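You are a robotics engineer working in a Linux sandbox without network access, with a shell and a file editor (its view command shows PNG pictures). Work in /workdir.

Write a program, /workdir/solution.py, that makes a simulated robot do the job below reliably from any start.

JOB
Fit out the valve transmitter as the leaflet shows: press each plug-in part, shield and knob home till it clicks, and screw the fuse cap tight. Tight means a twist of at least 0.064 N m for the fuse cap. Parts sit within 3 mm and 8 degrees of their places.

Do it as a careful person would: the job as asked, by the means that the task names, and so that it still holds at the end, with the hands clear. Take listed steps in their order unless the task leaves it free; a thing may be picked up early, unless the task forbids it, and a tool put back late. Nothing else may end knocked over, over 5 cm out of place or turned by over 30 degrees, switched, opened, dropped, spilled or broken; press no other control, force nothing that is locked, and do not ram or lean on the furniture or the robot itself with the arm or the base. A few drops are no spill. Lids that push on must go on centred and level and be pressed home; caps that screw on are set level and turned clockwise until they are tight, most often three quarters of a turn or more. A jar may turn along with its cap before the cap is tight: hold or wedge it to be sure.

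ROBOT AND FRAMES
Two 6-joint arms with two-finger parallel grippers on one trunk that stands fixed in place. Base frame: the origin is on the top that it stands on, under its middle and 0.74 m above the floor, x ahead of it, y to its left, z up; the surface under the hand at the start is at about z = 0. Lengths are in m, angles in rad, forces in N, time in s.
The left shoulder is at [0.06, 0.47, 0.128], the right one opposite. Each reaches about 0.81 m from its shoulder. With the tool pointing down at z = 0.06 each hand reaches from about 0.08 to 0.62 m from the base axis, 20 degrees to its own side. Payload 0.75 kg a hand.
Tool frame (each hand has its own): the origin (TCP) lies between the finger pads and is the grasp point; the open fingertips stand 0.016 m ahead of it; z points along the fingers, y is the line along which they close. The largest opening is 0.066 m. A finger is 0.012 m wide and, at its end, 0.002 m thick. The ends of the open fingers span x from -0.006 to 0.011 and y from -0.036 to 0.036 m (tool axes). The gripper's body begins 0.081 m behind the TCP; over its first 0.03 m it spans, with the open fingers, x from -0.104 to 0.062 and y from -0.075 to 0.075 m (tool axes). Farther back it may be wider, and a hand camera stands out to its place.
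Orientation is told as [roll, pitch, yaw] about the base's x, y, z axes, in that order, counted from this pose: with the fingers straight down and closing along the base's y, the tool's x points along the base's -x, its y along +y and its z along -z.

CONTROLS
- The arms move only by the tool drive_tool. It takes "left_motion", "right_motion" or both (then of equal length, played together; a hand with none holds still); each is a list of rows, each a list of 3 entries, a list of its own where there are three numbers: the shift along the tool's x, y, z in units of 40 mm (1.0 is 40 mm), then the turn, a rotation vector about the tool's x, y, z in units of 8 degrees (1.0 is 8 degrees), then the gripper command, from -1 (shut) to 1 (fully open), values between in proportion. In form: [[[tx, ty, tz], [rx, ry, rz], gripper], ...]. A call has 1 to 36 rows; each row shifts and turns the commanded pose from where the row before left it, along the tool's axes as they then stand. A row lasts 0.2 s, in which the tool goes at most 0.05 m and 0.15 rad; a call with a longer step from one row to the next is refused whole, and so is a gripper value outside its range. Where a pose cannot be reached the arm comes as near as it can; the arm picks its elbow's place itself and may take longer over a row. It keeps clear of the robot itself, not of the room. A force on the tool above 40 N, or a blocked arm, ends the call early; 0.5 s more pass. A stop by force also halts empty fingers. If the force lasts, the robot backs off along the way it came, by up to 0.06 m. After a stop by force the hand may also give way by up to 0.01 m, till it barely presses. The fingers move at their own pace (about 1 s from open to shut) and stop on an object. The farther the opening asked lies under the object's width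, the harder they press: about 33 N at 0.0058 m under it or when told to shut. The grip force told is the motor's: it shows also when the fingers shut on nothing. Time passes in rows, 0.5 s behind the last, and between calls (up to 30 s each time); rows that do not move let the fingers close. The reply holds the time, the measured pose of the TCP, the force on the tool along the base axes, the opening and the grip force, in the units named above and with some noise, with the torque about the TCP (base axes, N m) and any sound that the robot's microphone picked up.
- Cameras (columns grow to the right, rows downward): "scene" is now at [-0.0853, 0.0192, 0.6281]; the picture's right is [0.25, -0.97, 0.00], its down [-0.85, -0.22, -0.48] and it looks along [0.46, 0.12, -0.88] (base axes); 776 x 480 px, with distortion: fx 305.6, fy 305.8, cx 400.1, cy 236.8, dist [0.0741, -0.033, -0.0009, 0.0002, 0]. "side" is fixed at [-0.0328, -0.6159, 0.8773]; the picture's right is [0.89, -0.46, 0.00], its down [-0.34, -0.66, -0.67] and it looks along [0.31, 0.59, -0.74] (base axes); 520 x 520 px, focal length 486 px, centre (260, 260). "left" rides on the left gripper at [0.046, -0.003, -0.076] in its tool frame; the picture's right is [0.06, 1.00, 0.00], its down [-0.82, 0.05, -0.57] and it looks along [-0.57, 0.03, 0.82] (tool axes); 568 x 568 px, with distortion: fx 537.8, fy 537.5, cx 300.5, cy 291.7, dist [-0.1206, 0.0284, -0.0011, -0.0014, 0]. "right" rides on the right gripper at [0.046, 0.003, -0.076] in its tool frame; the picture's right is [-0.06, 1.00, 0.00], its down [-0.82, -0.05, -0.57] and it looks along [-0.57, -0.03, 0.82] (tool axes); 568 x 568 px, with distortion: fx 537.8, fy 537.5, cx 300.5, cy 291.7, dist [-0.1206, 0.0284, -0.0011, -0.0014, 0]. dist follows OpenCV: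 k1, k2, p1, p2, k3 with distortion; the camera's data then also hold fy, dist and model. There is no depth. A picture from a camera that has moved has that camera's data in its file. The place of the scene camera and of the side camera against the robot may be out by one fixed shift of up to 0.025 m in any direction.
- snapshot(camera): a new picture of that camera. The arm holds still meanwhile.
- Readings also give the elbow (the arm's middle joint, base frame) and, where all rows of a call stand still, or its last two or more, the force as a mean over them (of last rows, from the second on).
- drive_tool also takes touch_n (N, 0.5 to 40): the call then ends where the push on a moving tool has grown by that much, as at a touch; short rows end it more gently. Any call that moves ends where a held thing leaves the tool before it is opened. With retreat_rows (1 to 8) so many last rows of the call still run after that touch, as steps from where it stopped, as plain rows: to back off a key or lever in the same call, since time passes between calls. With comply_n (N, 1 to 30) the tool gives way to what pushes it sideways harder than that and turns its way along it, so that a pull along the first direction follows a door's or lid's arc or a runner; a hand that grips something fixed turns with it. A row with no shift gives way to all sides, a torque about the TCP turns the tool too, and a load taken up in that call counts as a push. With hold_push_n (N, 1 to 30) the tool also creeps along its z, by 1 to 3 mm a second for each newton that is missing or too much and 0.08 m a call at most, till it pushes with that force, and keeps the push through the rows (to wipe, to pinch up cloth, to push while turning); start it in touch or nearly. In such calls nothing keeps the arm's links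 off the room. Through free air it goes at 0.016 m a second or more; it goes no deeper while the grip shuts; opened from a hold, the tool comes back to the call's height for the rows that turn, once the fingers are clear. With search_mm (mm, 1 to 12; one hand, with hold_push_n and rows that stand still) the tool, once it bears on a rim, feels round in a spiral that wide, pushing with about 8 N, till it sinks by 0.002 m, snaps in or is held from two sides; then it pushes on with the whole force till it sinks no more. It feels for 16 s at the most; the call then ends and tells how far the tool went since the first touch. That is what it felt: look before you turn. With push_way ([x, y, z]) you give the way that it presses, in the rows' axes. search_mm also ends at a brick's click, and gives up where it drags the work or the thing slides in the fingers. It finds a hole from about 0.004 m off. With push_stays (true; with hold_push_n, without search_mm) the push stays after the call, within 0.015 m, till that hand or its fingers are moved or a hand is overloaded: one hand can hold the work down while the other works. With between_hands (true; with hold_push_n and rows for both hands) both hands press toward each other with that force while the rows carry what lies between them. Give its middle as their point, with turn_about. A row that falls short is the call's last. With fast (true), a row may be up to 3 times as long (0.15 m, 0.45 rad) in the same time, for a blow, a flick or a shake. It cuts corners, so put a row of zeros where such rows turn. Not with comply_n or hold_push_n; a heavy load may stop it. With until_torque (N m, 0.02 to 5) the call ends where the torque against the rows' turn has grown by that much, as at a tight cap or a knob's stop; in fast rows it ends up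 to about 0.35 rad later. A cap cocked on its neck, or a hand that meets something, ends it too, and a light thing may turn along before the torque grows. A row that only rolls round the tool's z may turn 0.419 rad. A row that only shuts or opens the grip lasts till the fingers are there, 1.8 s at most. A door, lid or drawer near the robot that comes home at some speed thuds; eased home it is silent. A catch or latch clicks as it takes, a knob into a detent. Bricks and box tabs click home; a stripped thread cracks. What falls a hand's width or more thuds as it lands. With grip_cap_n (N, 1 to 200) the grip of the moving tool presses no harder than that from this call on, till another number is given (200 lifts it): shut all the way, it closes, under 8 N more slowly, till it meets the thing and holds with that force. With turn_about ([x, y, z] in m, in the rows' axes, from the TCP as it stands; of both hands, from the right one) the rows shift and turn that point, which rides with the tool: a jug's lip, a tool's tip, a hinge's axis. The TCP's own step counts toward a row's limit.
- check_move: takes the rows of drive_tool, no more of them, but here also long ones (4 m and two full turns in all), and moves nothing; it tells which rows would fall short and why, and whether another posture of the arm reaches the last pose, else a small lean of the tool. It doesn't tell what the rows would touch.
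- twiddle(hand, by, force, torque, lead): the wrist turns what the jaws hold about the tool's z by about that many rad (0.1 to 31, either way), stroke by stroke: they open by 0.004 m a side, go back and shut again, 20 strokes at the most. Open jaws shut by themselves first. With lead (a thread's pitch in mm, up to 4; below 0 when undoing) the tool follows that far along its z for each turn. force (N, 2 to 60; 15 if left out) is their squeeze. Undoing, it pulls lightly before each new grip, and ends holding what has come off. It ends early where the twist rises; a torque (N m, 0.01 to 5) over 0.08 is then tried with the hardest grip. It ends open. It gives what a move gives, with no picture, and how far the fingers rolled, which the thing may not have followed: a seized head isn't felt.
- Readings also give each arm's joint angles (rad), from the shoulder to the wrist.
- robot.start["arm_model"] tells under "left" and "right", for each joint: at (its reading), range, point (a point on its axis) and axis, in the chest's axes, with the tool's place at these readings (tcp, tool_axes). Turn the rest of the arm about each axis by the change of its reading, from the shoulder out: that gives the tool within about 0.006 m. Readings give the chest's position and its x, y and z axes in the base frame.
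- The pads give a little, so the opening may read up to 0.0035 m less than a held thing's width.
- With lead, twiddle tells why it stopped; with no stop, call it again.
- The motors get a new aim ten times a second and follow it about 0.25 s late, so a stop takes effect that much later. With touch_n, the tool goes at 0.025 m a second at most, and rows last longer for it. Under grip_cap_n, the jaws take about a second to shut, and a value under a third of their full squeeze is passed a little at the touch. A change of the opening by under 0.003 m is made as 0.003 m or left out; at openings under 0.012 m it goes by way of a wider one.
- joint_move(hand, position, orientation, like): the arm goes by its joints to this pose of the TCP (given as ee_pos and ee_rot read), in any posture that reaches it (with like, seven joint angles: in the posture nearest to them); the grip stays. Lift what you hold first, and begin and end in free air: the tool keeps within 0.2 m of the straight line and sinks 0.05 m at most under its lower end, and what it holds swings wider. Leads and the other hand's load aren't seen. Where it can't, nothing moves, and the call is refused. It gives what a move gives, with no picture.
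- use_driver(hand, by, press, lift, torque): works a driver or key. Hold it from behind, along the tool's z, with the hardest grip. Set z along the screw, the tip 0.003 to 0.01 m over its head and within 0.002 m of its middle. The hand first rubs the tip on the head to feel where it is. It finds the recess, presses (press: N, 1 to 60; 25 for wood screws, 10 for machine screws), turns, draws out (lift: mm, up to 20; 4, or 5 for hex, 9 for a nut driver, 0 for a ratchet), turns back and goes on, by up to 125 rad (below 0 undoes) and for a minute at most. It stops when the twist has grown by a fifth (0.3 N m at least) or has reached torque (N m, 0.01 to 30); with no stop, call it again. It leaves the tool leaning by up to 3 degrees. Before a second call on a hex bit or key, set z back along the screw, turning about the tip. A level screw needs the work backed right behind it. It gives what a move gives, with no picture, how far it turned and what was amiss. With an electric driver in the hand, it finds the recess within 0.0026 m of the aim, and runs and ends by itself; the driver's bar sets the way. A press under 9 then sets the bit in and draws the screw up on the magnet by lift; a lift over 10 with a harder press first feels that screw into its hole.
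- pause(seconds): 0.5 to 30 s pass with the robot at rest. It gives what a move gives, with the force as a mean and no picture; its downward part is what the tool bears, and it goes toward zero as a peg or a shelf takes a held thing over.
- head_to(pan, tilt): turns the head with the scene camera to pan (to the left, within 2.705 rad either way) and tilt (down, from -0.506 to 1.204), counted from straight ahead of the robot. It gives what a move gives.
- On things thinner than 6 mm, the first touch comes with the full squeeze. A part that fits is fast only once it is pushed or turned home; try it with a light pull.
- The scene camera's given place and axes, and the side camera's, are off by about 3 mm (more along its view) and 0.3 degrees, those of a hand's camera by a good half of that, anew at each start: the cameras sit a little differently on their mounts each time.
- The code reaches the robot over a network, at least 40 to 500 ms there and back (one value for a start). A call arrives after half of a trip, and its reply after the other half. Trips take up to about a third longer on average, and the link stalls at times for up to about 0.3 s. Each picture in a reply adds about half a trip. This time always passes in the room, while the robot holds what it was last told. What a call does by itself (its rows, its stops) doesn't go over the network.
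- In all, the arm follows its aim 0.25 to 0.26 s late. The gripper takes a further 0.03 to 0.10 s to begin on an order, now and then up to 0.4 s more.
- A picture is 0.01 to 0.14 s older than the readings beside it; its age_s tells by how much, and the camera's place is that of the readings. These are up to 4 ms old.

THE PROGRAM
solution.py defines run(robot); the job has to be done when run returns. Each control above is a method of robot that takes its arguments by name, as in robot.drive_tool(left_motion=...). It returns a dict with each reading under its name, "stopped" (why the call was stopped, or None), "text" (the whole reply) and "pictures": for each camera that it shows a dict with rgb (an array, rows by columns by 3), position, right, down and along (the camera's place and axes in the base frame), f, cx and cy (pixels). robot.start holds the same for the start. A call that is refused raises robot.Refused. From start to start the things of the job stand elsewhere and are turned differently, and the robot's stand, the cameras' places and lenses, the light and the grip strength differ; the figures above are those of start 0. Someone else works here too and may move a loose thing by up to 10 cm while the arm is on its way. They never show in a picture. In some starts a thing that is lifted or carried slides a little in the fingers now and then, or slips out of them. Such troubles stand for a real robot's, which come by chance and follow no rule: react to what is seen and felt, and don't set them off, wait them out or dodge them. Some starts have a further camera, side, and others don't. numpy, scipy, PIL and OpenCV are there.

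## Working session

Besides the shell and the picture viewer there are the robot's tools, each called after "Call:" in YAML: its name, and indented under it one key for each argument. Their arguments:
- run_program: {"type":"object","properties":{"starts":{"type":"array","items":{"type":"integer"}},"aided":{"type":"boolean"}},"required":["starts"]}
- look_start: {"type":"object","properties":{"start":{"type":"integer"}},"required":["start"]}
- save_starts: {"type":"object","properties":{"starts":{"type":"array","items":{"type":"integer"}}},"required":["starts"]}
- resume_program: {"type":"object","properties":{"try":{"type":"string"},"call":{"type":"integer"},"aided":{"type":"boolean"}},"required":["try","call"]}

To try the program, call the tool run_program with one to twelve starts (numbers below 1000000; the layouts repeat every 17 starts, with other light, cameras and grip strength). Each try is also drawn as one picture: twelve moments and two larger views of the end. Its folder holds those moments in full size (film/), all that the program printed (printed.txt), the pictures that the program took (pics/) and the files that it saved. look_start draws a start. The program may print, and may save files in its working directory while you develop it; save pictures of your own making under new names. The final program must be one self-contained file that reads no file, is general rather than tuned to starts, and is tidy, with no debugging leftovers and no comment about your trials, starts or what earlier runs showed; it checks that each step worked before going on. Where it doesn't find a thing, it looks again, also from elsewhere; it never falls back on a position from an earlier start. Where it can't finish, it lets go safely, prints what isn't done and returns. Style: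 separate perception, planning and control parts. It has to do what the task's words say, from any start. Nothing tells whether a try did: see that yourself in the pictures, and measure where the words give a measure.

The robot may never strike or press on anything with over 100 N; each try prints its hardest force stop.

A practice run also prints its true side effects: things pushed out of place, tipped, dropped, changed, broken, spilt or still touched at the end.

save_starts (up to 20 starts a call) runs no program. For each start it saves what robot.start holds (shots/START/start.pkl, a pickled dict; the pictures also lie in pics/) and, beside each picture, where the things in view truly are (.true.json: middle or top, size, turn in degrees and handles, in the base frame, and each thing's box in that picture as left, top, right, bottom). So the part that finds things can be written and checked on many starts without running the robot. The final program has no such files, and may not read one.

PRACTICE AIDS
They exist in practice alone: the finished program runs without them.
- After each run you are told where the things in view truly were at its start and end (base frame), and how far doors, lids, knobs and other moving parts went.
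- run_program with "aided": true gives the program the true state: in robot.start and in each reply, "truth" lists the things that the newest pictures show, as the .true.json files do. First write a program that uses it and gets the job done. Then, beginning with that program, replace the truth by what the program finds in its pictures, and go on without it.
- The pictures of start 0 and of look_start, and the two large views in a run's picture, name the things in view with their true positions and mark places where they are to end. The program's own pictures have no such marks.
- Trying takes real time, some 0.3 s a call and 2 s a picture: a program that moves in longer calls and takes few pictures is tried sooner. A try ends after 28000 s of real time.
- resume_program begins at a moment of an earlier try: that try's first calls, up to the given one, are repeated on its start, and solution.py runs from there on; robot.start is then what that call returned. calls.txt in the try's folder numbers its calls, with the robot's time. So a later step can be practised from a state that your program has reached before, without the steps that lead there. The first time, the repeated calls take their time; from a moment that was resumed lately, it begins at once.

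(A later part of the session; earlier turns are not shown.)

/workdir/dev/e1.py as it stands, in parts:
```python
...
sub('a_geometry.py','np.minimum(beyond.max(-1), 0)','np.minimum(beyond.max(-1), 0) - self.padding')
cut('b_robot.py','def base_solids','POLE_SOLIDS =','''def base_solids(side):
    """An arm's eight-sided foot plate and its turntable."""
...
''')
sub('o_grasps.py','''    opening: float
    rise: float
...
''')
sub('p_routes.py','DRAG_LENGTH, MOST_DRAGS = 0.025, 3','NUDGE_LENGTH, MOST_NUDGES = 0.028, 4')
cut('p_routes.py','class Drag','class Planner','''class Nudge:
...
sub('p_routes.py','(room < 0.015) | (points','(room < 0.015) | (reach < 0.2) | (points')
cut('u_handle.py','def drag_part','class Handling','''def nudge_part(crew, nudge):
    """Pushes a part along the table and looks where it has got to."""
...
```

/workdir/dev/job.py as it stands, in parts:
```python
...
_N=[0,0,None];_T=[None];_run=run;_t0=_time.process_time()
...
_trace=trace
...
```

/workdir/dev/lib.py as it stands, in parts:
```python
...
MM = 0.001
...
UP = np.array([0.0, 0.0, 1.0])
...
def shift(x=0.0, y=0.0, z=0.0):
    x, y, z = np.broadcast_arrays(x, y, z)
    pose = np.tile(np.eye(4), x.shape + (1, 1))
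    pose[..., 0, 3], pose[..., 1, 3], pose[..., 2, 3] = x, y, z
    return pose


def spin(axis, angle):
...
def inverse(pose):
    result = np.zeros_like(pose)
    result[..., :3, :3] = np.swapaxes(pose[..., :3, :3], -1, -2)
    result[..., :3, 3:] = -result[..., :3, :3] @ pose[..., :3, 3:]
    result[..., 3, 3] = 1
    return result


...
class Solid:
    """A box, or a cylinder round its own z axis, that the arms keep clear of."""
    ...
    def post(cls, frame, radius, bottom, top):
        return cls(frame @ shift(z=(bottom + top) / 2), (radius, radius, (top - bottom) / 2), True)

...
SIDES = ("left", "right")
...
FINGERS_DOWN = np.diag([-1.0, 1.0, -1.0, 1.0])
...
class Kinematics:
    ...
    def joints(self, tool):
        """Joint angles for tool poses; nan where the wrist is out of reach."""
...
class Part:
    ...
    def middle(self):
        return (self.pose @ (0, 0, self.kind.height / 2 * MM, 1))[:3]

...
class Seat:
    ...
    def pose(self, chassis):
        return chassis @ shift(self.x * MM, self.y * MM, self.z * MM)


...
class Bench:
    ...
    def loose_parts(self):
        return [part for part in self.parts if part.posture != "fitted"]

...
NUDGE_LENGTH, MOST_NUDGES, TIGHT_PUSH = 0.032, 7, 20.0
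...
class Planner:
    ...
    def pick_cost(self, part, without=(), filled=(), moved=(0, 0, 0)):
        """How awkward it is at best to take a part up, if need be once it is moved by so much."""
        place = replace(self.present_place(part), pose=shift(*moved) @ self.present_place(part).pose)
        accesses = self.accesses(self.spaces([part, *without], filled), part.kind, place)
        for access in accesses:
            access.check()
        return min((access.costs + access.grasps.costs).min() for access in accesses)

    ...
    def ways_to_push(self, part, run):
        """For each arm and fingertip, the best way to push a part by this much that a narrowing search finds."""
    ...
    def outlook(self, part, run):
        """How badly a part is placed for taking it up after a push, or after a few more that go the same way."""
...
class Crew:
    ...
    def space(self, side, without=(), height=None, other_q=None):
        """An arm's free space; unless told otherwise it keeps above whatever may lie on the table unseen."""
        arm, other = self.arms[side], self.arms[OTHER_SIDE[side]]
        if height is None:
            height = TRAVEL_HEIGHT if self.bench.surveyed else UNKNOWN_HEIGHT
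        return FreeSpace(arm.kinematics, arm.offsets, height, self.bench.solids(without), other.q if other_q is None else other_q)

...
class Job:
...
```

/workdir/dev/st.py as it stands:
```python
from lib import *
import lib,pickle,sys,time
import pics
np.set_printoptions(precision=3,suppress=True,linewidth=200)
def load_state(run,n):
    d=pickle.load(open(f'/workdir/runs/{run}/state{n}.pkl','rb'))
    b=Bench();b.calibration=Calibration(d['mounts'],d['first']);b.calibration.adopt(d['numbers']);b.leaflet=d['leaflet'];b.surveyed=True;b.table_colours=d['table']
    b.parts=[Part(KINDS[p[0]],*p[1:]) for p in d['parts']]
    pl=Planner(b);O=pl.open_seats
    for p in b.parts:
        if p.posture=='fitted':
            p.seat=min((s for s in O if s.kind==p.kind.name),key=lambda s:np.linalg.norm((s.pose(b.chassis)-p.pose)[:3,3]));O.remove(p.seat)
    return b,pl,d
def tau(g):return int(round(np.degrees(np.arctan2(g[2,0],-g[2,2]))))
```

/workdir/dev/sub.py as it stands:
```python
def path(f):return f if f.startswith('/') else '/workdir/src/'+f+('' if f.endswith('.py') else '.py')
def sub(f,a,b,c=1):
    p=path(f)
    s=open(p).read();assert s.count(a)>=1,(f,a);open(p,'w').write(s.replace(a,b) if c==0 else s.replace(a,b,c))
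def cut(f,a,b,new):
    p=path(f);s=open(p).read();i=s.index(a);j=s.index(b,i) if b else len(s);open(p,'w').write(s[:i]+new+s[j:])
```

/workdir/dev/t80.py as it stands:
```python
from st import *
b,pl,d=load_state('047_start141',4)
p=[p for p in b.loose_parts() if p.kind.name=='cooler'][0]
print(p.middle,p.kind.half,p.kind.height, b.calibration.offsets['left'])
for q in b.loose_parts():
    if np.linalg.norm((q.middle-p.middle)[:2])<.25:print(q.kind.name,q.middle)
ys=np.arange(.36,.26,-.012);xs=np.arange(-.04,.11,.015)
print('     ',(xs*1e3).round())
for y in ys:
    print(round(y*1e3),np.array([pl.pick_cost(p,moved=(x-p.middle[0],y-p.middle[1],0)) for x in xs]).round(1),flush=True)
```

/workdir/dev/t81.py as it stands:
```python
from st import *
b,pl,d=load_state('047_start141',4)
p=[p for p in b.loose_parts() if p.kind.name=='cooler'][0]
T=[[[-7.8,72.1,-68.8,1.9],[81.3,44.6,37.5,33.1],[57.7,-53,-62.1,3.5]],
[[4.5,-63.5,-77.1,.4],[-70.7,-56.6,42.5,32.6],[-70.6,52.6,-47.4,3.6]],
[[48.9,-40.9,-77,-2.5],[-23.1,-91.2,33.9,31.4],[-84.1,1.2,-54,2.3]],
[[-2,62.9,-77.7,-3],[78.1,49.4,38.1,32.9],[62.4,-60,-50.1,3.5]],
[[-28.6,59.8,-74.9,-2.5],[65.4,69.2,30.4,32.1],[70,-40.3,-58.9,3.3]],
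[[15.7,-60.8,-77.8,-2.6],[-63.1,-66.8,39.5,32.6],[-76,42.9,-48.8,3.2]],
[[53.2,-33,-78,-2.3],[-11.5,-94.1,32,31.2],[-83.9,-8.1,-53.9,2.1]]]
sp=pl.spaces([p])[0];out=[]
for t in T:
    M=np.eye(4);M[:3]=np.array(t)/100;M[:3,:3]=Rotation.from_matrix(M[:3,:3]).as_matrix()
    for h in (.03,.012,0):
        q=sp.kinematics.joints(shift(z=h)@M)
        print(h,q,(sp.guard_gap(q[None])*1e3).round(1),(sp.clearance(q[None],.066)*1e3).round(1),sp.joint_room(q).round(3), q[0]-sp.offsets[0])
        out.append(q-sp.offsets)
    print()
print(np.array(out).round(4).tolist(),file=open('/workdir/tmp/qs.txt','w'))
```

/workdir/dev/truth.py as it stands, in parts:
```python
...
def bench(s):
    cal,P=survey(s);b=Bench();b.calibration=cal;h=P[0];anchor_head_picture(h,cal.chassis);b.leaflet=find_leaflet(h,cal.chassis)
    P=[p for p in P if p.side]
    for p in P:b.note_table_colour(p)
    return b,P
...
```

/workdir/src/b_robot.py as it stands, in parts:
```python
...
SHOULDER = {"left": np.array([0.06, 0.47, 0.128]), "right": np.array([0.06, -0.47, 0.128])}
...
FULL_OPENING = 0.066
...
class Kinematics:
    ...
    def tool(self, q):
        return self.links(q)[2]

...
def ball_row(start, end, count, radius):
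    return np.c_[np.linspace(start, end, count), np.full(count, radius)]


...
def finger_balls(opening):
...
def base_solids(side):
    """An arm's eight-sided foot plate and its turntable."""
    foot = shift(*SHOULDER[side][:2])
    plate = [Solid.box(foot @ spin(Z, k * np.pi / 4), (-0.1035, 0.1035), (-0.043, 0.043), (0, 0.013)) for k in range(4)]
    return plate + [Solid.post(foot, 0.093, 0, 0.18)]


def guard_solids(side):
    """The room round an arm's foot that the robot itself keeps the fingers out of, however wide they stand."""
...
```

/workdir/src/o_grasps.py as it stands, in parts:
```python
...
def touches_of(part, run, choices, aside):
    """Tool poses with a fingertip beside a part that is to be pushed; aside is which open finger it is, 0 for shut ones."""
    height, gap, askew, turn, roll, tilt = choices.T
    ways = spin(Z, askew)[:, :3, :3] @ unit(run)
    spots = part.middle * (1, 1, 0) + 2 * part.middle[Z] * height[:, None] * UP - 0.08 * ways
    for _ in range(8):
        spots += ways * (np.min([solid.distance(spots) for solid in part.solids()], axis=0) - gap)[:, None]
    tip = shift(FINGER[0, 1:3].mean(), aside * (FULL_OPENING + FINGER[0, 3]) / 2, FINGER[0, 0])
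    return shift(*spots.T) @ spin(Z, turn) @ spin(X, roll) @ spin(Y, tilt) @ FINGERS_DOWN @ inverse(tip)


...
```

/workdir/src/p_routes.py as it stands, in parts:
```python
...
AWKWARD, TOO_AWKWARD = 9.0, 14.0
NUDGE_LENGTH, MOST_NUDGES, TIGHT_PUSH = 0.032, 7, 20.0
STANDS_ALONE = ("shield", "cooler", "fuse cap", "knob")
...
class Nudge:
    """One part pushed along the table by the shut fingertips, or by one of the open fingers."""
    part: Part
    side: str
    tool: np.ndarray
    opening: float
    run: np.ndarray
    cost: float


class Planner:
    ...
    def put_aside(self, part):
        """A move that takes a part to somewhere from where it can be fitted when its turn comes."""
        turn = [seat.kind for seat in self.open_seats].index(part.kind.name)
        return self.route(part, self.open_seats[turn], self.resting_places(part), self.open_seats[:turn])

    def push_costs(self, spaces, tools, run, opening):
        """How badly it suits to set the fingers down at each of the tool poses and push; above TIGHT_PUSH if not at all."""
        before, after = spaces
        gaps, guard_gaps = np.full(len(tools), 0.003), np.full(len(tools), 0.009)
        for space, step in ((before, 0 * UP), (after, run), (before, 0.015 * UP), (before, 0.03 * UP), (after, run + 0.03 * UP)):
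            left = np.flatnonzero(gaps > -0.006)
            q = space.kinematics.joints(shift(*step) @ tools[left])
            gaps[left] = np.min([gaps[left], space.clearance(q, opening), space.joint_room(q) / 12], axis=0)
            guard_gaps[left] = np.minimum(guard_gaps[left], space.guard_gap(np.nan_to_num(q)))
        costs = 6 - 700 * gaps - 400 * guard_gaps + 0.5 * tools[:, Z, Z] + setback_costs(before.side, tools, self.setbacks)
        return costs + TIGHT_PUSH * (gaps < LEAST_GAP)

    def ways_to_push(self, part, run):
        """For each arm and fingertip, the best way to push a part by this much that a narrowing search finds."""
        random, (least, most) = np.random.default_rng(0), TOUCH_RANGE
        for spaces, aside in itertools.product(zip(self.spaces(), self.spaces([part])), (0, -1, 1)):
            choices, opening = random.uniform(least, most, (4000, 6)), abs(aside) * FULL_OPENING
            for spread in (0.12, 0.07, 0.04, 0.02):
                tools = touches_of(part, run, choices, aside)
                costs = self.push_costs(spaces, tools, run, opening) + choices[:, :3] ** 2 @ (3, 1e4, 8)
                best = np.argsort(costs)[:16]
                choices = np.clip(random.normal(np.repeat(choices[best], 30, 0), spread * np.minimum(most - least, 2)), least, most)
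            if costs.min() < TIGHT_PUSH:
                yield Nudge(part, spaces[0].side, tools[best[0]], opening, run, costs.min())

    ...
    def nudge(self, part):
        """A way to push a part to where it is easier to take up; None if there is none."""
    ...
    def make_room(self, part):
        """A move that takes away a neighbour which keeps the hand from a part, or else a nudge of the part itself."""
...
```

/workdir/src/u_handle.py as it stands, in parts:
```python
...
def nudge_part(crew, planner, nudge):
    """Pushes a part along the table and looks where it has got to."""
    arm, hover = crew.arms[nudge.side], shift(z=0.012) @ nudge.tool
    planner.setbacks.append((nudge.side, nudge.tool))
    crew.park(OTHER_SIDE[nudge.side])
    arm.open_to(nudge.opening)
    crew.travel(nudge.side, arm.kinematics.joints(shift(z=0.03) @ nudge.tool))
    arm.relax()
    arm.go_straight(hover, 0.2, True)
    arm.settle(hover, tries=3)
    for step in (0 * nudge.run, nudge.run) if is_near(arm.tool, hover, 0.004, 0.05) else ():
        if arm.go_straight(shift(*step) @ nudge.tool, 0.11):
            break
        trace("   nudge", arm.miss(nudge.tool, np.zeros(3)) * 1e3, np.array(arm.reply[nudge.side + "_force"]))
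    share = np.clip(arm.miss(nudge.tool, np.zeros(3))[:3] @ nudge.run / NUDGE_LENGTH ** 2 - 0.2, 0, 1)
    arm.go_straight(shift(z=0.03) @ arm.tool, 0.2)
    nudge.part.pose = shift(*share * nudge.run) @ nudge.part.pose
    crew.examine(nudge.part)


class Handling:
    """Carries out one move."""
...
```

```bash
cd /workdir && export OMP_NUM_THREADS=1 OPENBLAS_NUM_THREADS=1; cat > tmp/e.py <<'E'
import sys;sys.path.insert(0,'dev')
from sub import *
sub('b_robot.py','''    foot = shift(*SHOULDER[side][:2])
    return [Solid(foot @ shift(z=0.057), (0.037, 0.027, 0), padding=0.0745), Solid.post(foot, 0.086, 0.09, 0.17)]


GUARDED_BALLS = np.r_[finger_balls(0), finger_balls(FULL_OPENING), ball_row((0, -0.064, -0.1), (0, 0.064, -0.1), 2, 0.021)]
''','''    foot, outward = shift(*SHOULDER[side][:2]), np.sign(SHOULDER[side][Y])
    balls = [Solid(foot @ shift(x, outward * y, z), (0, 0, 0), padding=radius) for x, y, z, radius in FOOT_GUARD]
    return balls + [Solid.post(foot, 0.086, 0.09, 0.17)]


FOOT_GUARD = np.array([(35, -24, 58, 78), (-21, -27, 61, 88), (43, 25, 58, 74)]) * MM
GUARDED_BALLS = np.array([(x, sign * y, z, radius) for sign in (-1, 1) for x, y, z, radius in (
    (10, 35, 14, 0), (-2, 35, 12, 1), (21, 54, -46, 5), (-24, 57, -43, 0), (13, 45, -20, 4), (-16, 50, -19, 0),
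    (0, 57, -92, 23), (46, 7, -87, 11), (-10, 21, -77, 23))]) * MM
''')
E
python tmp/e.py && python dev/build.py; cd dev; python t81.py | cut -c1-100; cat > t87.py <<'E'
from st import *
b,pl,d=load_state(sys.argv[1],int(sys.argv[2]))
p=[p for p in b.loose_parts() if p.kind.name=='cooler'];p=min(p,key=lambda p:np.linalg.norm(p.middle-SHOULDER['left']))
print(p.middle,pl.pick_cost(p))
runs = NUDGE_LENGTH * spin(Z, np.arange(16) * np.pi / 8)[:, :3, X]
for r in runs:
    o=pl.outlook(p,r)
    if o<9:
        W=list(pl.ways_to_push(p,r))
        def sk(n):
            tip=(n.tool@shift(2.5e-3,0,.016))[:3,3];c=[tip+s*n.tool[:3,1]*(n.opening/2+.001) for s in(-1,1)];c=min(c,key=lambda c:np.linalg.norm(c-p.middle));v=(p.middle-c)
            return round(np.degrees(np.arctan2(np.cross(r,v)[2],r@v)))
        print((r*1e3).round(),round(o,1),[(n.opening,round(n.cost,1),sk(n)) for n in W],flush=True)
E
time python t87.py 047_start141 4 | sed 's/np.float64//g'
```

```text
0.03 [-1.15  -0.007  2.51  -0.499  1.448  0.366] [-1.4] [-1.4] 0.177 -1.157827939115477
0.012 [-1.15   0.059  2.524 -0.505  1.378  0.405] [4.8] [4.8] 0.177 -1.1577430847942407
0 [-1.15   0.106  2.531 -0.51   1.331  0.432] [9.5] [3.8] 0.177 -1.1576864728428875

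0.03 [-1.169  0.131  2.479 -0.575  1.518 -2.824] [0.2] [0.2] 0.159 -1.1763975206195678
0.012 [-1.169  0.199  2.485 -0.578  1.455 -2.784] [3.2] [3.2] 0.159 -1.176325361668976
0 [-1.169  0.247  2.486 -0.582  1.415 -2.757] [7.1] [2.9] 0.159 -1.176277221571498

0.03 [-1.275  0.097  2.532 -0.708  1.372  2.762] [2.3] [2.3] 0.053 -1.2820917825075449
0.012 [-1.275  0.17   2.539 -0.72   1.312  2.816] [-1.8] [-1.8] 0.053 -1.282063224568823
0 [-1.275  0.22   2.54  -0.73   1.273  2.851] [-2.5] [-2.5] 0.053 -1.282044171403904

0.03 [-1.281  0.064  2.556 -0.697  1.433  0.382] [-2.4] [-2.4] 0.046 -1.2888881851775813
0.012 [-1.281  0.138  2.564 -0.706  1.37   0.436] [-1.1] [-1.1] 0.046 -1.2888619230717342
0 [-1.281  0.189  2.566 -0.714  1.33   0.472] [1.6] [0.9] 0.046 -1.2888444011954088

0.03 [-1.275 -0.016  2.57  -0.696  1.365  0.062] [-5.3] [-5.3] 0.053 -1.2822377761177257
0.012 [-1.275  0.057  2.583 -0.709  1.3    0.119] [-6.9] [-6.9] 0.053 -1.2822074145116529
0 [-1.275  0.107  2.588 -0.72   1.258  0.158] [-5.9] [-5.9] 0.053 -1.2821871569682592

0.03 [-1.271  0.101  2.535 -0.684  1.442 -2.991] [-5.5] [-5.5] 0.056 -1.278664254171326
0.012 [-1.271  0.174  2.541 -0.692  1.38  -2.94 ] [-5.7] [-5.7] 0.056 -1.2786340525966522
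0 [-1.271  0.225  2.542 -0.699  1.341 -2.906] [-3.7] [-3.7] 0.056 -1.278613902803356

0.03 [-1.257  0.105  2.535 -0.716  1.363  2.657] [5.2] [5.2] 0.071 -1.2640800246280066
0.012 [-1.257  0.178  2.541 -0.729  1.304  2.711] [0.7] [0.7] 0.071 -1.2640431364770583
0 [-1.257  0.229  2.542 -0.739  1.265  2.747] [-0.4] [-0.4] 0.071 -1.264018525577245

[0.017 0.346 0.009] inf
[32.  0.  0.] 2.9 []
[-30.  12.   0.] 8.7 [(0.0, (1.4), -14), (0.066, (2.5), -5), (0.066, (1.2), -8)]
[-32.   0.   0.] 8.3 [(0.0, (0.8), -8), (0.066, (1.1), 3), (0.066, (0.8), -8)]
[-30. -12.   0.] 8.0 [(0.0, (1.3), -18), (0.066, (2.3), -16), (0.066, (2.5), -15)]
[-23. -23.   0.] 2.4 [(0.0, (4.4), -17), (0.066, (5.4), -17)]
[-12. -30.   0.] 1.2 []
[ -0. -32.   0.] 0.7 []
[ 12. -30.   0.] 0.2 []
[ 23. -23.   0.] 0.2 []
[ 30. -12.   0.] 0.5 []
real	0m32.971s
user	0m30.177s
sys	0m2.714s
```

```bash
cd /workdir/dev && export OMP_NUM_THREADS=1 OPENBLAS_NUM_THREADS=1; sed -i 's/^print(p.middle,pl.pick_cost(p))/if len(sys.argv)>3:p.pose=shift(float(sys.argv[3])*1e-3-p.middle[0],float(sys.argv[4])*1e-3-p.middle[1])@p.pose\nprint(p.middle,pl.pick_cost(p))/' t87.py; sed -i 's/^ys=.*/ys=np.arange(.342,.29,-.008);xs=np.arange(-.04,.06,.015)/' t80.py; (python t87.py 047_start141 4 -3 338; python t87.py 047_start141 4 -21 333) | sed 's/np.float64//g' > ../tmp/o1.txt & python t80.py; wait; cat ../tmp/o1.txt
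```

```text
[0.017 0.346 0.009] (13, 13) 18.2 [ 0.007  0.001  0.    -0.027  0.011 -0.073]
cooler [0.017 0.346 0.009]
      [-40. -25. -10.   5.  20.  35.  50.]
342 [inf inf inf inf inf inf 6.4]
334 [inf inf inf inf inf 4.8 3.6]
326 [inf inf inf inf 6.6 4.7 3.2]
318 [inf 9.9 inf inf 5.5 3.9 3.3]
310 [inf 9.6 5.2 4.1 3.7 3.  2.7]
302 [inf 6.8 5.5 3.9 3.4 2.9 2.8]
294 [6.4 4.5 3.7 3.4 3.2 2.8 2.6]
[-0.003  0.338  0.009] inf
[32.  0.  0.] 1.7 []
[30. 12.  0.] 8.8 []
[-12.  30.   0.] 8.5 [(0.0, (2.1), 12), (0.066, (3.1), 8), (0.066, (2.3), -6)]
[-23.  23.   0.] 8.1 [(0.0, (1.2), 8), (0.066, (2.2), 1), (0.066, (1.7), -4)]
[-30.  12.   0.] 7.6 [(0.0, (1.0), 5), (0.066, (1.1), 0), (0.066, (1.3), -5)]
[-32.   0.   0.] 7.3 [(0.0, (1.0), 1), (0.066, (1.1), -5), (0.066, (1.0), -2)]
[-30. -12.   0.] 7.2 [(0.0, (1.0), -5), (0.066, (1.4), -7), (0.066, (1.1), -3)]
[-23. -23.   0.] 7.2 [(0.0, (4.1), -9), (0.066, (3.7), -14), (0.066, (2.7), -12)]
[-12. -30.   0.] -0.2 [(0.066, (5.7), -17)]
[ -0. -32.   0.] -0.4 []
[ 12. -30.   0.] -0.3 []
[ 23. -23.   0.] 0.6 []
[ 30. -12.   0.] 0.6 []
[-0.021  0.333  0.009] inf
[32.  0.  0.] 1.7 []
[30. 12.  0.] 8.2 []
[23. 23.  0.] 8.3 [(0.066, (5.2), 17)]
[12. 30.  0.] 8.2 []
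[ 0. 32.  0.] 8.0 [(0.066, (5.8), -9)]
[-12.  30.   0.] 7.6 [(0.0, (3.5), 4), (0.066, (3.4), 8), (0.066, (3.7), 12)]
[-23.  23.   0.] 7.1 [(0.0, (3.2), -6), (0.066, (2.9), -9), (0.066, (3.0), 6)]
[-30.  12.   0.] 6.9 [(0.0, (2.6), 1), (0.066, (1.8), -7), (0.066, (1.6), -8)]
[-32.   0.   0.] 6.9 [(0.0, (2.1), -11), (0.066, (1.3), -6), (0.066, (1.2), -2)]
[-30. -12.   0.] 6.9 [(0.0, (1.6), -11), (0.066, (1.7), -9), (0.066, (1.9), -9)]
[-23. -23.   0.] 6.9 [(0.0, (4.2), -17), (0.066, (4.6), -12), (0.066, (2.8), -10)]
[-12. -30.   0.] 1.5 [(0.0, (7.2), -11), (0.066, (6.9), -2), (0.066, (5.1), -12)]
[ -0. -32.   0.] 0.5 [(0.066, (7.5), -17)]
[ 12. -30.   0.] -0.6 []
[ 23. -23.   0.] -0.2 []
[ 30. -12.   0.] 0.5 []
```

```bash
cd /workdir && export OMP_NUM_THREADS=1 OPENBLAS_NUM_THREADS=1; cat src/w_job.py; cat dev/job.py; grep -n "nudge\.\|Nudge" src/*.py dev/t25.py | grep -v "^src/u_handle\|^src/p_routes"
```

```text
# ======================================================================
# The job
# ======================================================================

MOST_MOVES = 16
MOST_LOOKS, MOST_SEARCHES = 4, 2


class Job:
    def __init__(self, robot):
        self.crew = Crew(robot)
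        self.bench = self.crew.bench
        self.planner = Planner(self.bench)

    def survey(self):
        self.crew.find_fixtures()
        self.crew.search(earlier=self.crew.calibrate())

    def find(self, name):
        """Makes sure that the parts gone missing are found again, and that one of a kind is at hand."""
        bench = self.bench
        for searches in itertools.count():
            for _ in range(MOST_LOOKS):
                if bench.last_seen:
                    kind, point = bench.last_seen.pop()
                    self.crew.search(point)
                    self.crew.search_fixtures(kind, point)
            bench.last_seen.clear()
            if any(part.kind.name == name for part in bench.loose_parts()):
                return
            if searches == MOST_SEARCHES:
                raise Trouble("no %s is to be found" % name)
            self.crew.search()
            bench.phantoms.clear()
            if searches:
                self.crew.search_fixtures(KINDS[name])

    def fit_one(self, name):
        """Brings a part of a kind to a seat, moving it or others about as it takes."""
        searches = 0
        for _ in range(MOST_MOVES):
            self.find(name)
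            for part in self.bench.loose_parts():
                if part.kind.name == name and part.certainty < 0.2 and part.posture != "racked":
                    self.crew.examine(part)
            if self.bench.last_seen:
                continue
            move = self.planner.next_move()
            if move is None:
                trace("NO MOVE")
                searches += 1
                if searches > MOST_SEARCHES:
                    break
                self.planner.setbacks.clear()
                self.crew.search()
                continue
            try:
                if isinstance(move, Nudge):
                    trace("DRAG", move.part.kind.name, move.side, move.run * 1e3, move.tool[:3] * 100)
                    nudge_part(self.crew, self.planner, move)
                else:
                    trace("MOVE", move)
                    Handling(self.crew, self.planner, move).carry_out()
            except MISHAPS as trouble:
                print("Trying again: %s." % trouble)
                trace("TROUBLE", repr(trouble) if isinstance(trouble, ValueError) else trouble)
            self.refasten(self.crew.arms[move.side])
            part = move.part
            if part.posture == "fitted":
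                if self.secure(part):
                    return part
                part.posture = "racked"
        raise Trouble("the %s could not be fitted" % name)

    def secure(self, part):
        """Sees to it that a part which has no latch to be heard is in place for good; says whether it is."""
        if part.kind.name == "fuse cap":
            return tighten_cap(self.crew, part)
        return part.seat.clicks or self.crew.is_seated(part)

    def refasten(self, arm):
        """Presses the parts home again round where an arm has been heard to knock one loose."""
        fitted = [part for part in self.bench.parts if part.posture == "fitted" and part.kind.name in PRESSES]
        topmost = {(part.seat.x, part.seat.y): part for part in sorted(fitted, key=lambda part: part.top[Z])}
        suspects = sorted(topmost.values(), key=lambda part: np.linalg.norm((part.top - arm.place_of_pop)[:2]))[:4]
        for part in suspects:
            if self.crew.unexplained_clicks() < 0:
                trace("REFASTEN", part.kind.name)
                with suppress(Trouble):
                    press_home(self.crew, self.planner, part)
        if self.crew.unexplained_clicks() < 0:
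            print("Not done: a part has come loose near %s and does not latch again." % arm.place_of_pop.round(2))
        arm.clicks -= self.crew.unexplained_clicks()

    def fit_all(self):
        open_seats = self.planner.open_seats
        while open_seats:
            trace("STEP", self)
            open_seats.remove(self.fit_one(open_seats[0].kind).seat)

    def stand_down(self):
        for side in SIDES:
            try:
                self.crew.park(side)
            except Trouble as trouble:
                print("Stopped: %s." % trouble)


def run(robot):
    job = Job(robot)
    try:
        job.survey()
        job.fit_all()
    except (*MISHAPS, robot.Refused) as trouble:
        print("Stopped: %s." % trouble)
        print("Not done: " + ", ".join(seat.kind for seat in job.planner.open_seats))
    job.stand_down()
import sys,pickle,os,traceback;sys.path.insert(0,'/workdir/dev')
_N=[0,0,None];_T=[None];_run=run;_t0=_time.process_time()
class _Rec:
    def __init__(s,robot):s.r=robot;s.Refused=robot.Refused;s.start=robot.start
    def __getattr__(s,n):
        f=getattr(s.r,n)
        def g(**kw):
            _N[0]+=1;r=f(**kw);_N[2]=r.get('time',_N[2]);_T[0]=r.get('truth',_T[0]);return r
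        return g
_trace=trace
def _pack(p):return dict(jpg=cv2.imencode('.png',p.rgb)[1] if False else None,n=p.n,pose=p.pose,side=p.side,read_q=p.read_q,opening=p.opening,table=p.table,lens=p.lens,dist=p.distortion)
_init=Picture.__init__
def _pinit(s,*a,**k):_init(s,*a,**k);s.n=_N[0]
Picture.__init__=_pinit
def trace(*a):
    if a[0]=='PIC':
        for p in a[2]:
            im=(255*(p.rgb/255)**0.7).astype('u1');im[p.blocked]=im[p.blocked]//2+np.array([0,0,60],'u1')
            for (o,W),col in zip(a[3],((0,255,0),(255,0,255),(255,255,0))):
                if o is not None:
                    for u in edge_samples(p,o,W)[1]:cv2.circle(im,tuple(np.round(u*16).astype(int)),14,col,-1,cv2.LINE_AA,4)
            cv2.imwrite('o%04d_%s.jpg'%(p.n,a[1]),im[...,::-1])
            if a[1] in('ref','held','pre') and _T[0]:
                t=_truth(KINDS[_N[1]],a[3][0][1])
                if t:_trace('   TRUE',a[1],'#%d'%p.n,t[0]*1e3,t[1:],np.degrees(np.arccos(a[3][0][1][2,2])))
            pickle.dump((_pack(p),a[1],[W for _,W in a[3]],_N[1],_T[0]),open('pics.pkl','ab'))
    elif a[0]=='NO MOVE':
        _trace(*a);_N.append(0)
        if len(_N)>4 and _J:raise Trouble('dev abort')
    elif a[0]=='HEARD':
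        if a[1]:_trace('   HEARD',*a[1])
    elif a[0]=='MOVE':
        m=a[1];g=m.grasp;_N[1]=m.part.kind.name
        _trace('MOVE #%d t=%s'%(_N[0],_N[2]),m.part.kind.name,m.part.posture,m.part.middle*1e3,m.side,'tau',int(round(np.degrees(np.arctan2(g[2,0],-g[2,2])))),g[:3,3]*1e3,'->',m.place.posture,m.end.pose[:3,3]*1e3,'cost',m.cost,m.start.opening*1e3,m.end.opening*1e3,'cpu %.0f'%(_time.process_time()-_t0))
    elif a[0]=='STEP':
        j=a[1];b=j.bench;c=b.calibration;O=j.planner.open_seats;n=19-len(O);_N[1]=O[0].kind;_trace('STEP',n,O[0].kind,'#%d'%_N[0],'clicks',j.crew.unexplained_clicks())
        pickle.dump(dict(call=_N[0],n=n,mounts=c.given_mounts,first=c.first_chassis,numbers=c.numbers,leaflet=b.leaflet,table=b.table_colours,parts=[(p.kind.name,p.pose,p.posture,p.score,p.certainty) for p in b.parts],arms={s:(r.lags,r.lag_doubt,r.aim,r.grip) for s,r in j.crew.arms.items()}),open('state%d.pkl'%n,'wb'))
    else:
        _trace(*a)
        if 0 and _J and _T[0] and a[0].strip() in('sink','press','hover','OUTCOME','let go') and 'crystal' in _N[1]:
            _J[0].crew.robot.snapshot(camera='scene');T=_T[0];T=T['things'] if isinstance(T,dict) else T
            _trace('      truth',[(t['centre'],t.get('tilt'),t['yaw']) for t in T if t['name']==_N[1]])
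_J=[]
def restore(j,robot,path):
    d=pickle.load(open('/workdir/runs/'+path,'rb'));b=j.bench;_N[0]=d['call'];_J.append(j)
    b.calibration=Calibration(d['mounts'],d['first']);b.calibration.adopt(d['numbers']);b.leaflet=d['leaflet'];b.table_colours=d['table'];b.surveyed=True
    b.parts=[Part(KINDS[p[0]],*p[1:]) for p in d['parts']]
    for p in b.parts:
        p.score=1
        if p.kind.name=='fuse' and p.posture!='fitted':p.certainty=0
    O=j.planner.open_seats;j.all=list(O)
    for p in b.parts:
        if p.posture=='fitted':
            p.seat=min((s for s in O if s.kind==p.kind.name),key=lambda s:np.linalg.norm((s.pose(b.chassis)-p.pose)[:3,3]));O.remove(p.seat);j.crew.arms['left'].clicks+=p.seat.clicks
    for s,r in j.crew.arms.items():
        r.lags,r.lag_doubt,r.aim,r.grip=d['arms'][s];r.offsets=b.calibration.offsets[s];r.kinematics=b.calibration.kinematics[s]
        if r.aim is None:r.relax()
        j.crew.snap(s)
def run(robot):
    robot=_Rec(robot);R=open('/workdir/dev/resume.txt').read().split() if os.path.exists('/workdir/dev/resume.txt') else []
    if R:
        Job.survey=lambda j:restore(j,robot,R[0])
        if len(R)>1:
            global MOST_MOVES;MOST_MOVES=4;fo=Job.fit_one
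            def fit_one(j,name):
                try:return fo(j,name)
                except Trouble as t:
                    _trace('GIVE UP',t);p=Part(KINDS[name],np.eye(4),'fitted',seat=j.planner.open_seats[0]);j.bench.parts=[q for q in j.bench.parts if not(q.seat and q.posture!='fitted')];j.bench.last_seen.clear();return p
            Job.fit_one=fit_one;Crew.search=lambda *a,**k:None
            sv=Job.survey
            def survey(j):sv(j);j.planner.open_seats[:]=[j.all[int(i)] for i in R[1:]]
            Job.survey=survey
    try:_run(robot)
    except Exception:_trace(traceback.format_exc());print('CRASH',traceback.format_exc()[-300:])
    _trace('END #%d'%_N[0],_N[2],'rss',__import__('resource').getrusage(0).ru_maxrss//1024,'cpu %.0f'%(_time.process_time()-_t0))

_NAMES={'coil':'tank coil','cooler':'anode cooler','fuse':'cartridge fuse','relay':'antenna relay','shield':'valve shield'}
def _truth(kind,pose):
    T=_T[0]
    if not T:return None
    T=T['things'] if isinstance(T,dict) else T
    c=(pose@(0,0,(kind.height-kind.pins)/2*MM,1))[:3];n=_NAMES.get(kind.name,kind.name)
    L=[t for t in T if n in t['name'] and np.linalg.norm(t['centre']-c)<0.04]
    if not L:return None
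    t=min(L,key=lambda t:np.linalg.norm(t['centre']-c));return np.array(t['centre'])-c,t.get('tilt'),t['yaw']
src/r_arm.py:153:        """Nudges the joints until a point on the tool is in place; says whether it got there."""
src/w_job.py:60:                if isinstance(move, Nudge):
dev/t25.py:23:        if isinstance(m,Nudge):line.append('DRAG '+m.part.kind.name+str((m.run*1e3).round())+str(((m.tool@(0,0,.016,1))[:3]*1e3).round())+str((m.opening,round(m.cost,1))));m.part.pose=shift(*m.run*.6)@m.part.pose;continue
```

```bash
cd /workdir && export OMP_NUM_THREADS=1 OPENBLAS_NUM_THREADS=1; cat > tmp/e.py <<'E'
import sys;sys.path.insert(0,'dev')
from sub import *
sub('p_routes.py','''    opening: float
    run: np.ndarray
''','''    opening: float
    stroke: np.ndarray      # the way of the fingers
    run: np.ndarray         # the way that the part is to go
''')
sub('p_routes.py','''    def push_costs(self, spaces, tools, run, opening):''','''    def push_costs(self, spaces, tools, strokes, opening):''')
sub('p_routes.py','''        for space, step in ((before, 0 * UP), (after, run), (before, 0.015 * UP), (before, 0.03 * UP), (after, run + 0.03 * UP)):
            left = np.flatnonzero(gaps > -0.006)
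            q = space.kinematics.joints(shift(*step) @ tools[left])
''','''        for space, share, height in ((before, 0, 0), (after, 1, 0), (before, 0, 0.015), (before, 0, 0.03), (after, 1, 0.03)):
            left = np.flatnonzero(gaps > -0.006)
            q = space.kinematics.joints(shift(*(share * strokes[left] + height * UP).T) @ tools[left])
''')
sub('p_routes.py','''        costs = 6 - 700 * gaps - 400 * guard_gaps +''','''        costs = 6 - 700 * gaps - 400 * guard_gaps +''')
sub('p_routes.py','''                tools = touches_of(part, run, choices, aside)
                costs = self.push_costs(spaces, tools, run, opening) + choices[:, :3] ** 2 @ (3, 1e4, 8)
''','''                tools, strokes = touches_of(part, run, choices, aside)
                costs = self.push_costs(spaces, tools, strokes, opening) + choices[:, :3] ** 2 @ (3, 1e4, 8)
''')
sub('p_routes.py','''tools[best[0]], opening, run, costs.min())''','''tools[best[0]], opening, strokes[best[0]], run, costs.min())''')
sub('p_routes.py','0.032, 7, 20.0','0.032, 10, 20.0')
sub('o_grasps.py','''    """Tool poses with a fingertip beside a part that is to be pushed; aside is which open finger it is, 0 for shut ones."""
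''','''    """Tool poses with a fingertip beside a part that is to be pushed, and the stroke from each.

    aside is which open finger it is, 0 for shut ones. A standing part swerves away from a finger that is off its middle,
    which the stroke allows for.
    """
''')
sub('o_grasps.py','''    return shift(*spots.T) @ spin(Z, turn) @ spin(X, roll) @ spin(Y, tilt) @ FINGERS_DOWN @ inverse(tip)
''','''    tools = shift(*spots.T) @ spin(Z, turn) @ spin(X, roll) @ spin(Y, tilt) @ FINGERS_DOWN @ inverse(tip)
    return tools, spin(Z, 2 * askew * (part.posture == "standing"))[:, :3, :3] @ run
''')
sub('u_handle.py','(0 * nudge.run, nudge.run)','(0 * nudge.stroke, nudge.stroke)')
sub('u_handle.py','[:3] @ nudge.run / NUDGE','[:3] @ nudge.stroke / NUDGE')
E
python tmp/e.py && python dev/build.py && cd dev && (python t87.py 047_start141 4;  python t87.py 047_start141 4 0 333) | sed 's/np.float64//g' | grep -v '^\[ *-\?[0-9]*\. *[0-9]*\. *0.\] [6-9]'; cat > x18.py <<'E'
_sv=Job.survey;_nm=Planner.next_move
def _near(pl):return sorted(pl.bench.loose_parts(),key=lambda p:min(np.linalg.norm((p.middle-SHOULDER[s])[:2]) for s in SIDES))[0]
def _next(pl):
    p=_near(pl);_N[1]=p.kind.name;_trace('AT',p.kind.name,p.middle*1e3,pl.pick_cost(p))
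    if min(np.linalg.norm((p.middle-SHOULDER[s])[:2]) for s in SIDES)>0.205 and p.middle[0]>0.1 or getattr(pl,'done',0):raise _Done()
    m=pl.put_aside(p)
    if m is None or m.pick_cost>TOO_AWKWARD:return pl.make_room(p) or m
    return m
class _Done(Exception):pass
Planner.next_move=_next
_co=Handling.carry_out
def _carry(h):
    _co(h)
    if h.part.middle[0]>0.1 and np.linalg.norm((h.part.middle-h.move.end.pose[:3,3])[:2])<.04 and h.kind.name=='cooler':h.planner.done=1
Handling.carry_out=_carry
_fa=Job.fit_all
def _all(j):
    try:_fa(j)
    except _Done:print('MOVED OUT')
Job.fit_all=_all
E
cat job.py x18.py > ../tmp/j18.py; cd ..; python dev/build.py tmp/j18.py
```

```text
[0.017 0.346 0.009] inf
[32.  0.  0.] 2.9 []
[-30. -12.   0.] 8.0 [(0.0, (2.9), -6), (0.066, (2.3), -12), (0.066, (3.3), -14)]
[-23. -23.   0.] 2.4 [(0.0, (5.1), -13), (0.066, (6.0), -17)]
[-12. -30.   0.] 1.2 []
[ -0. -32.   0.] 0.7 []
[ 12. -30.   0.] 0.2 []
[ 23. -23.   0.] 0.2 []
[ 30. -12.   0.] 0.5 []
[-0.     0.333  0.009] inf
[32.  0.  0.] 1.5 []
[-30. -12.   0.] 7.2 [(0.0, (1.2), -3), (0.066, (1.0), -6), (0.066, (0.8), 0)]
[-23. -23.   0.] 0.2 [(0.0, (1.9), -15), (0.066, (1.5), -11), (0.066, (1.6), -12)]
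[-12. -30.   0.] -0.5 [(0.0, (5.9), -16), (0.066, (5.0), 2), (0.066, (3.9), -15)]
[ -0. -32.   0.] -0.7 []
[ 12. -30.   0.] -0.8 []
[ 23. -23.   0.] -0.5 []
[ 30. -12.   0.] 0.0 []
```

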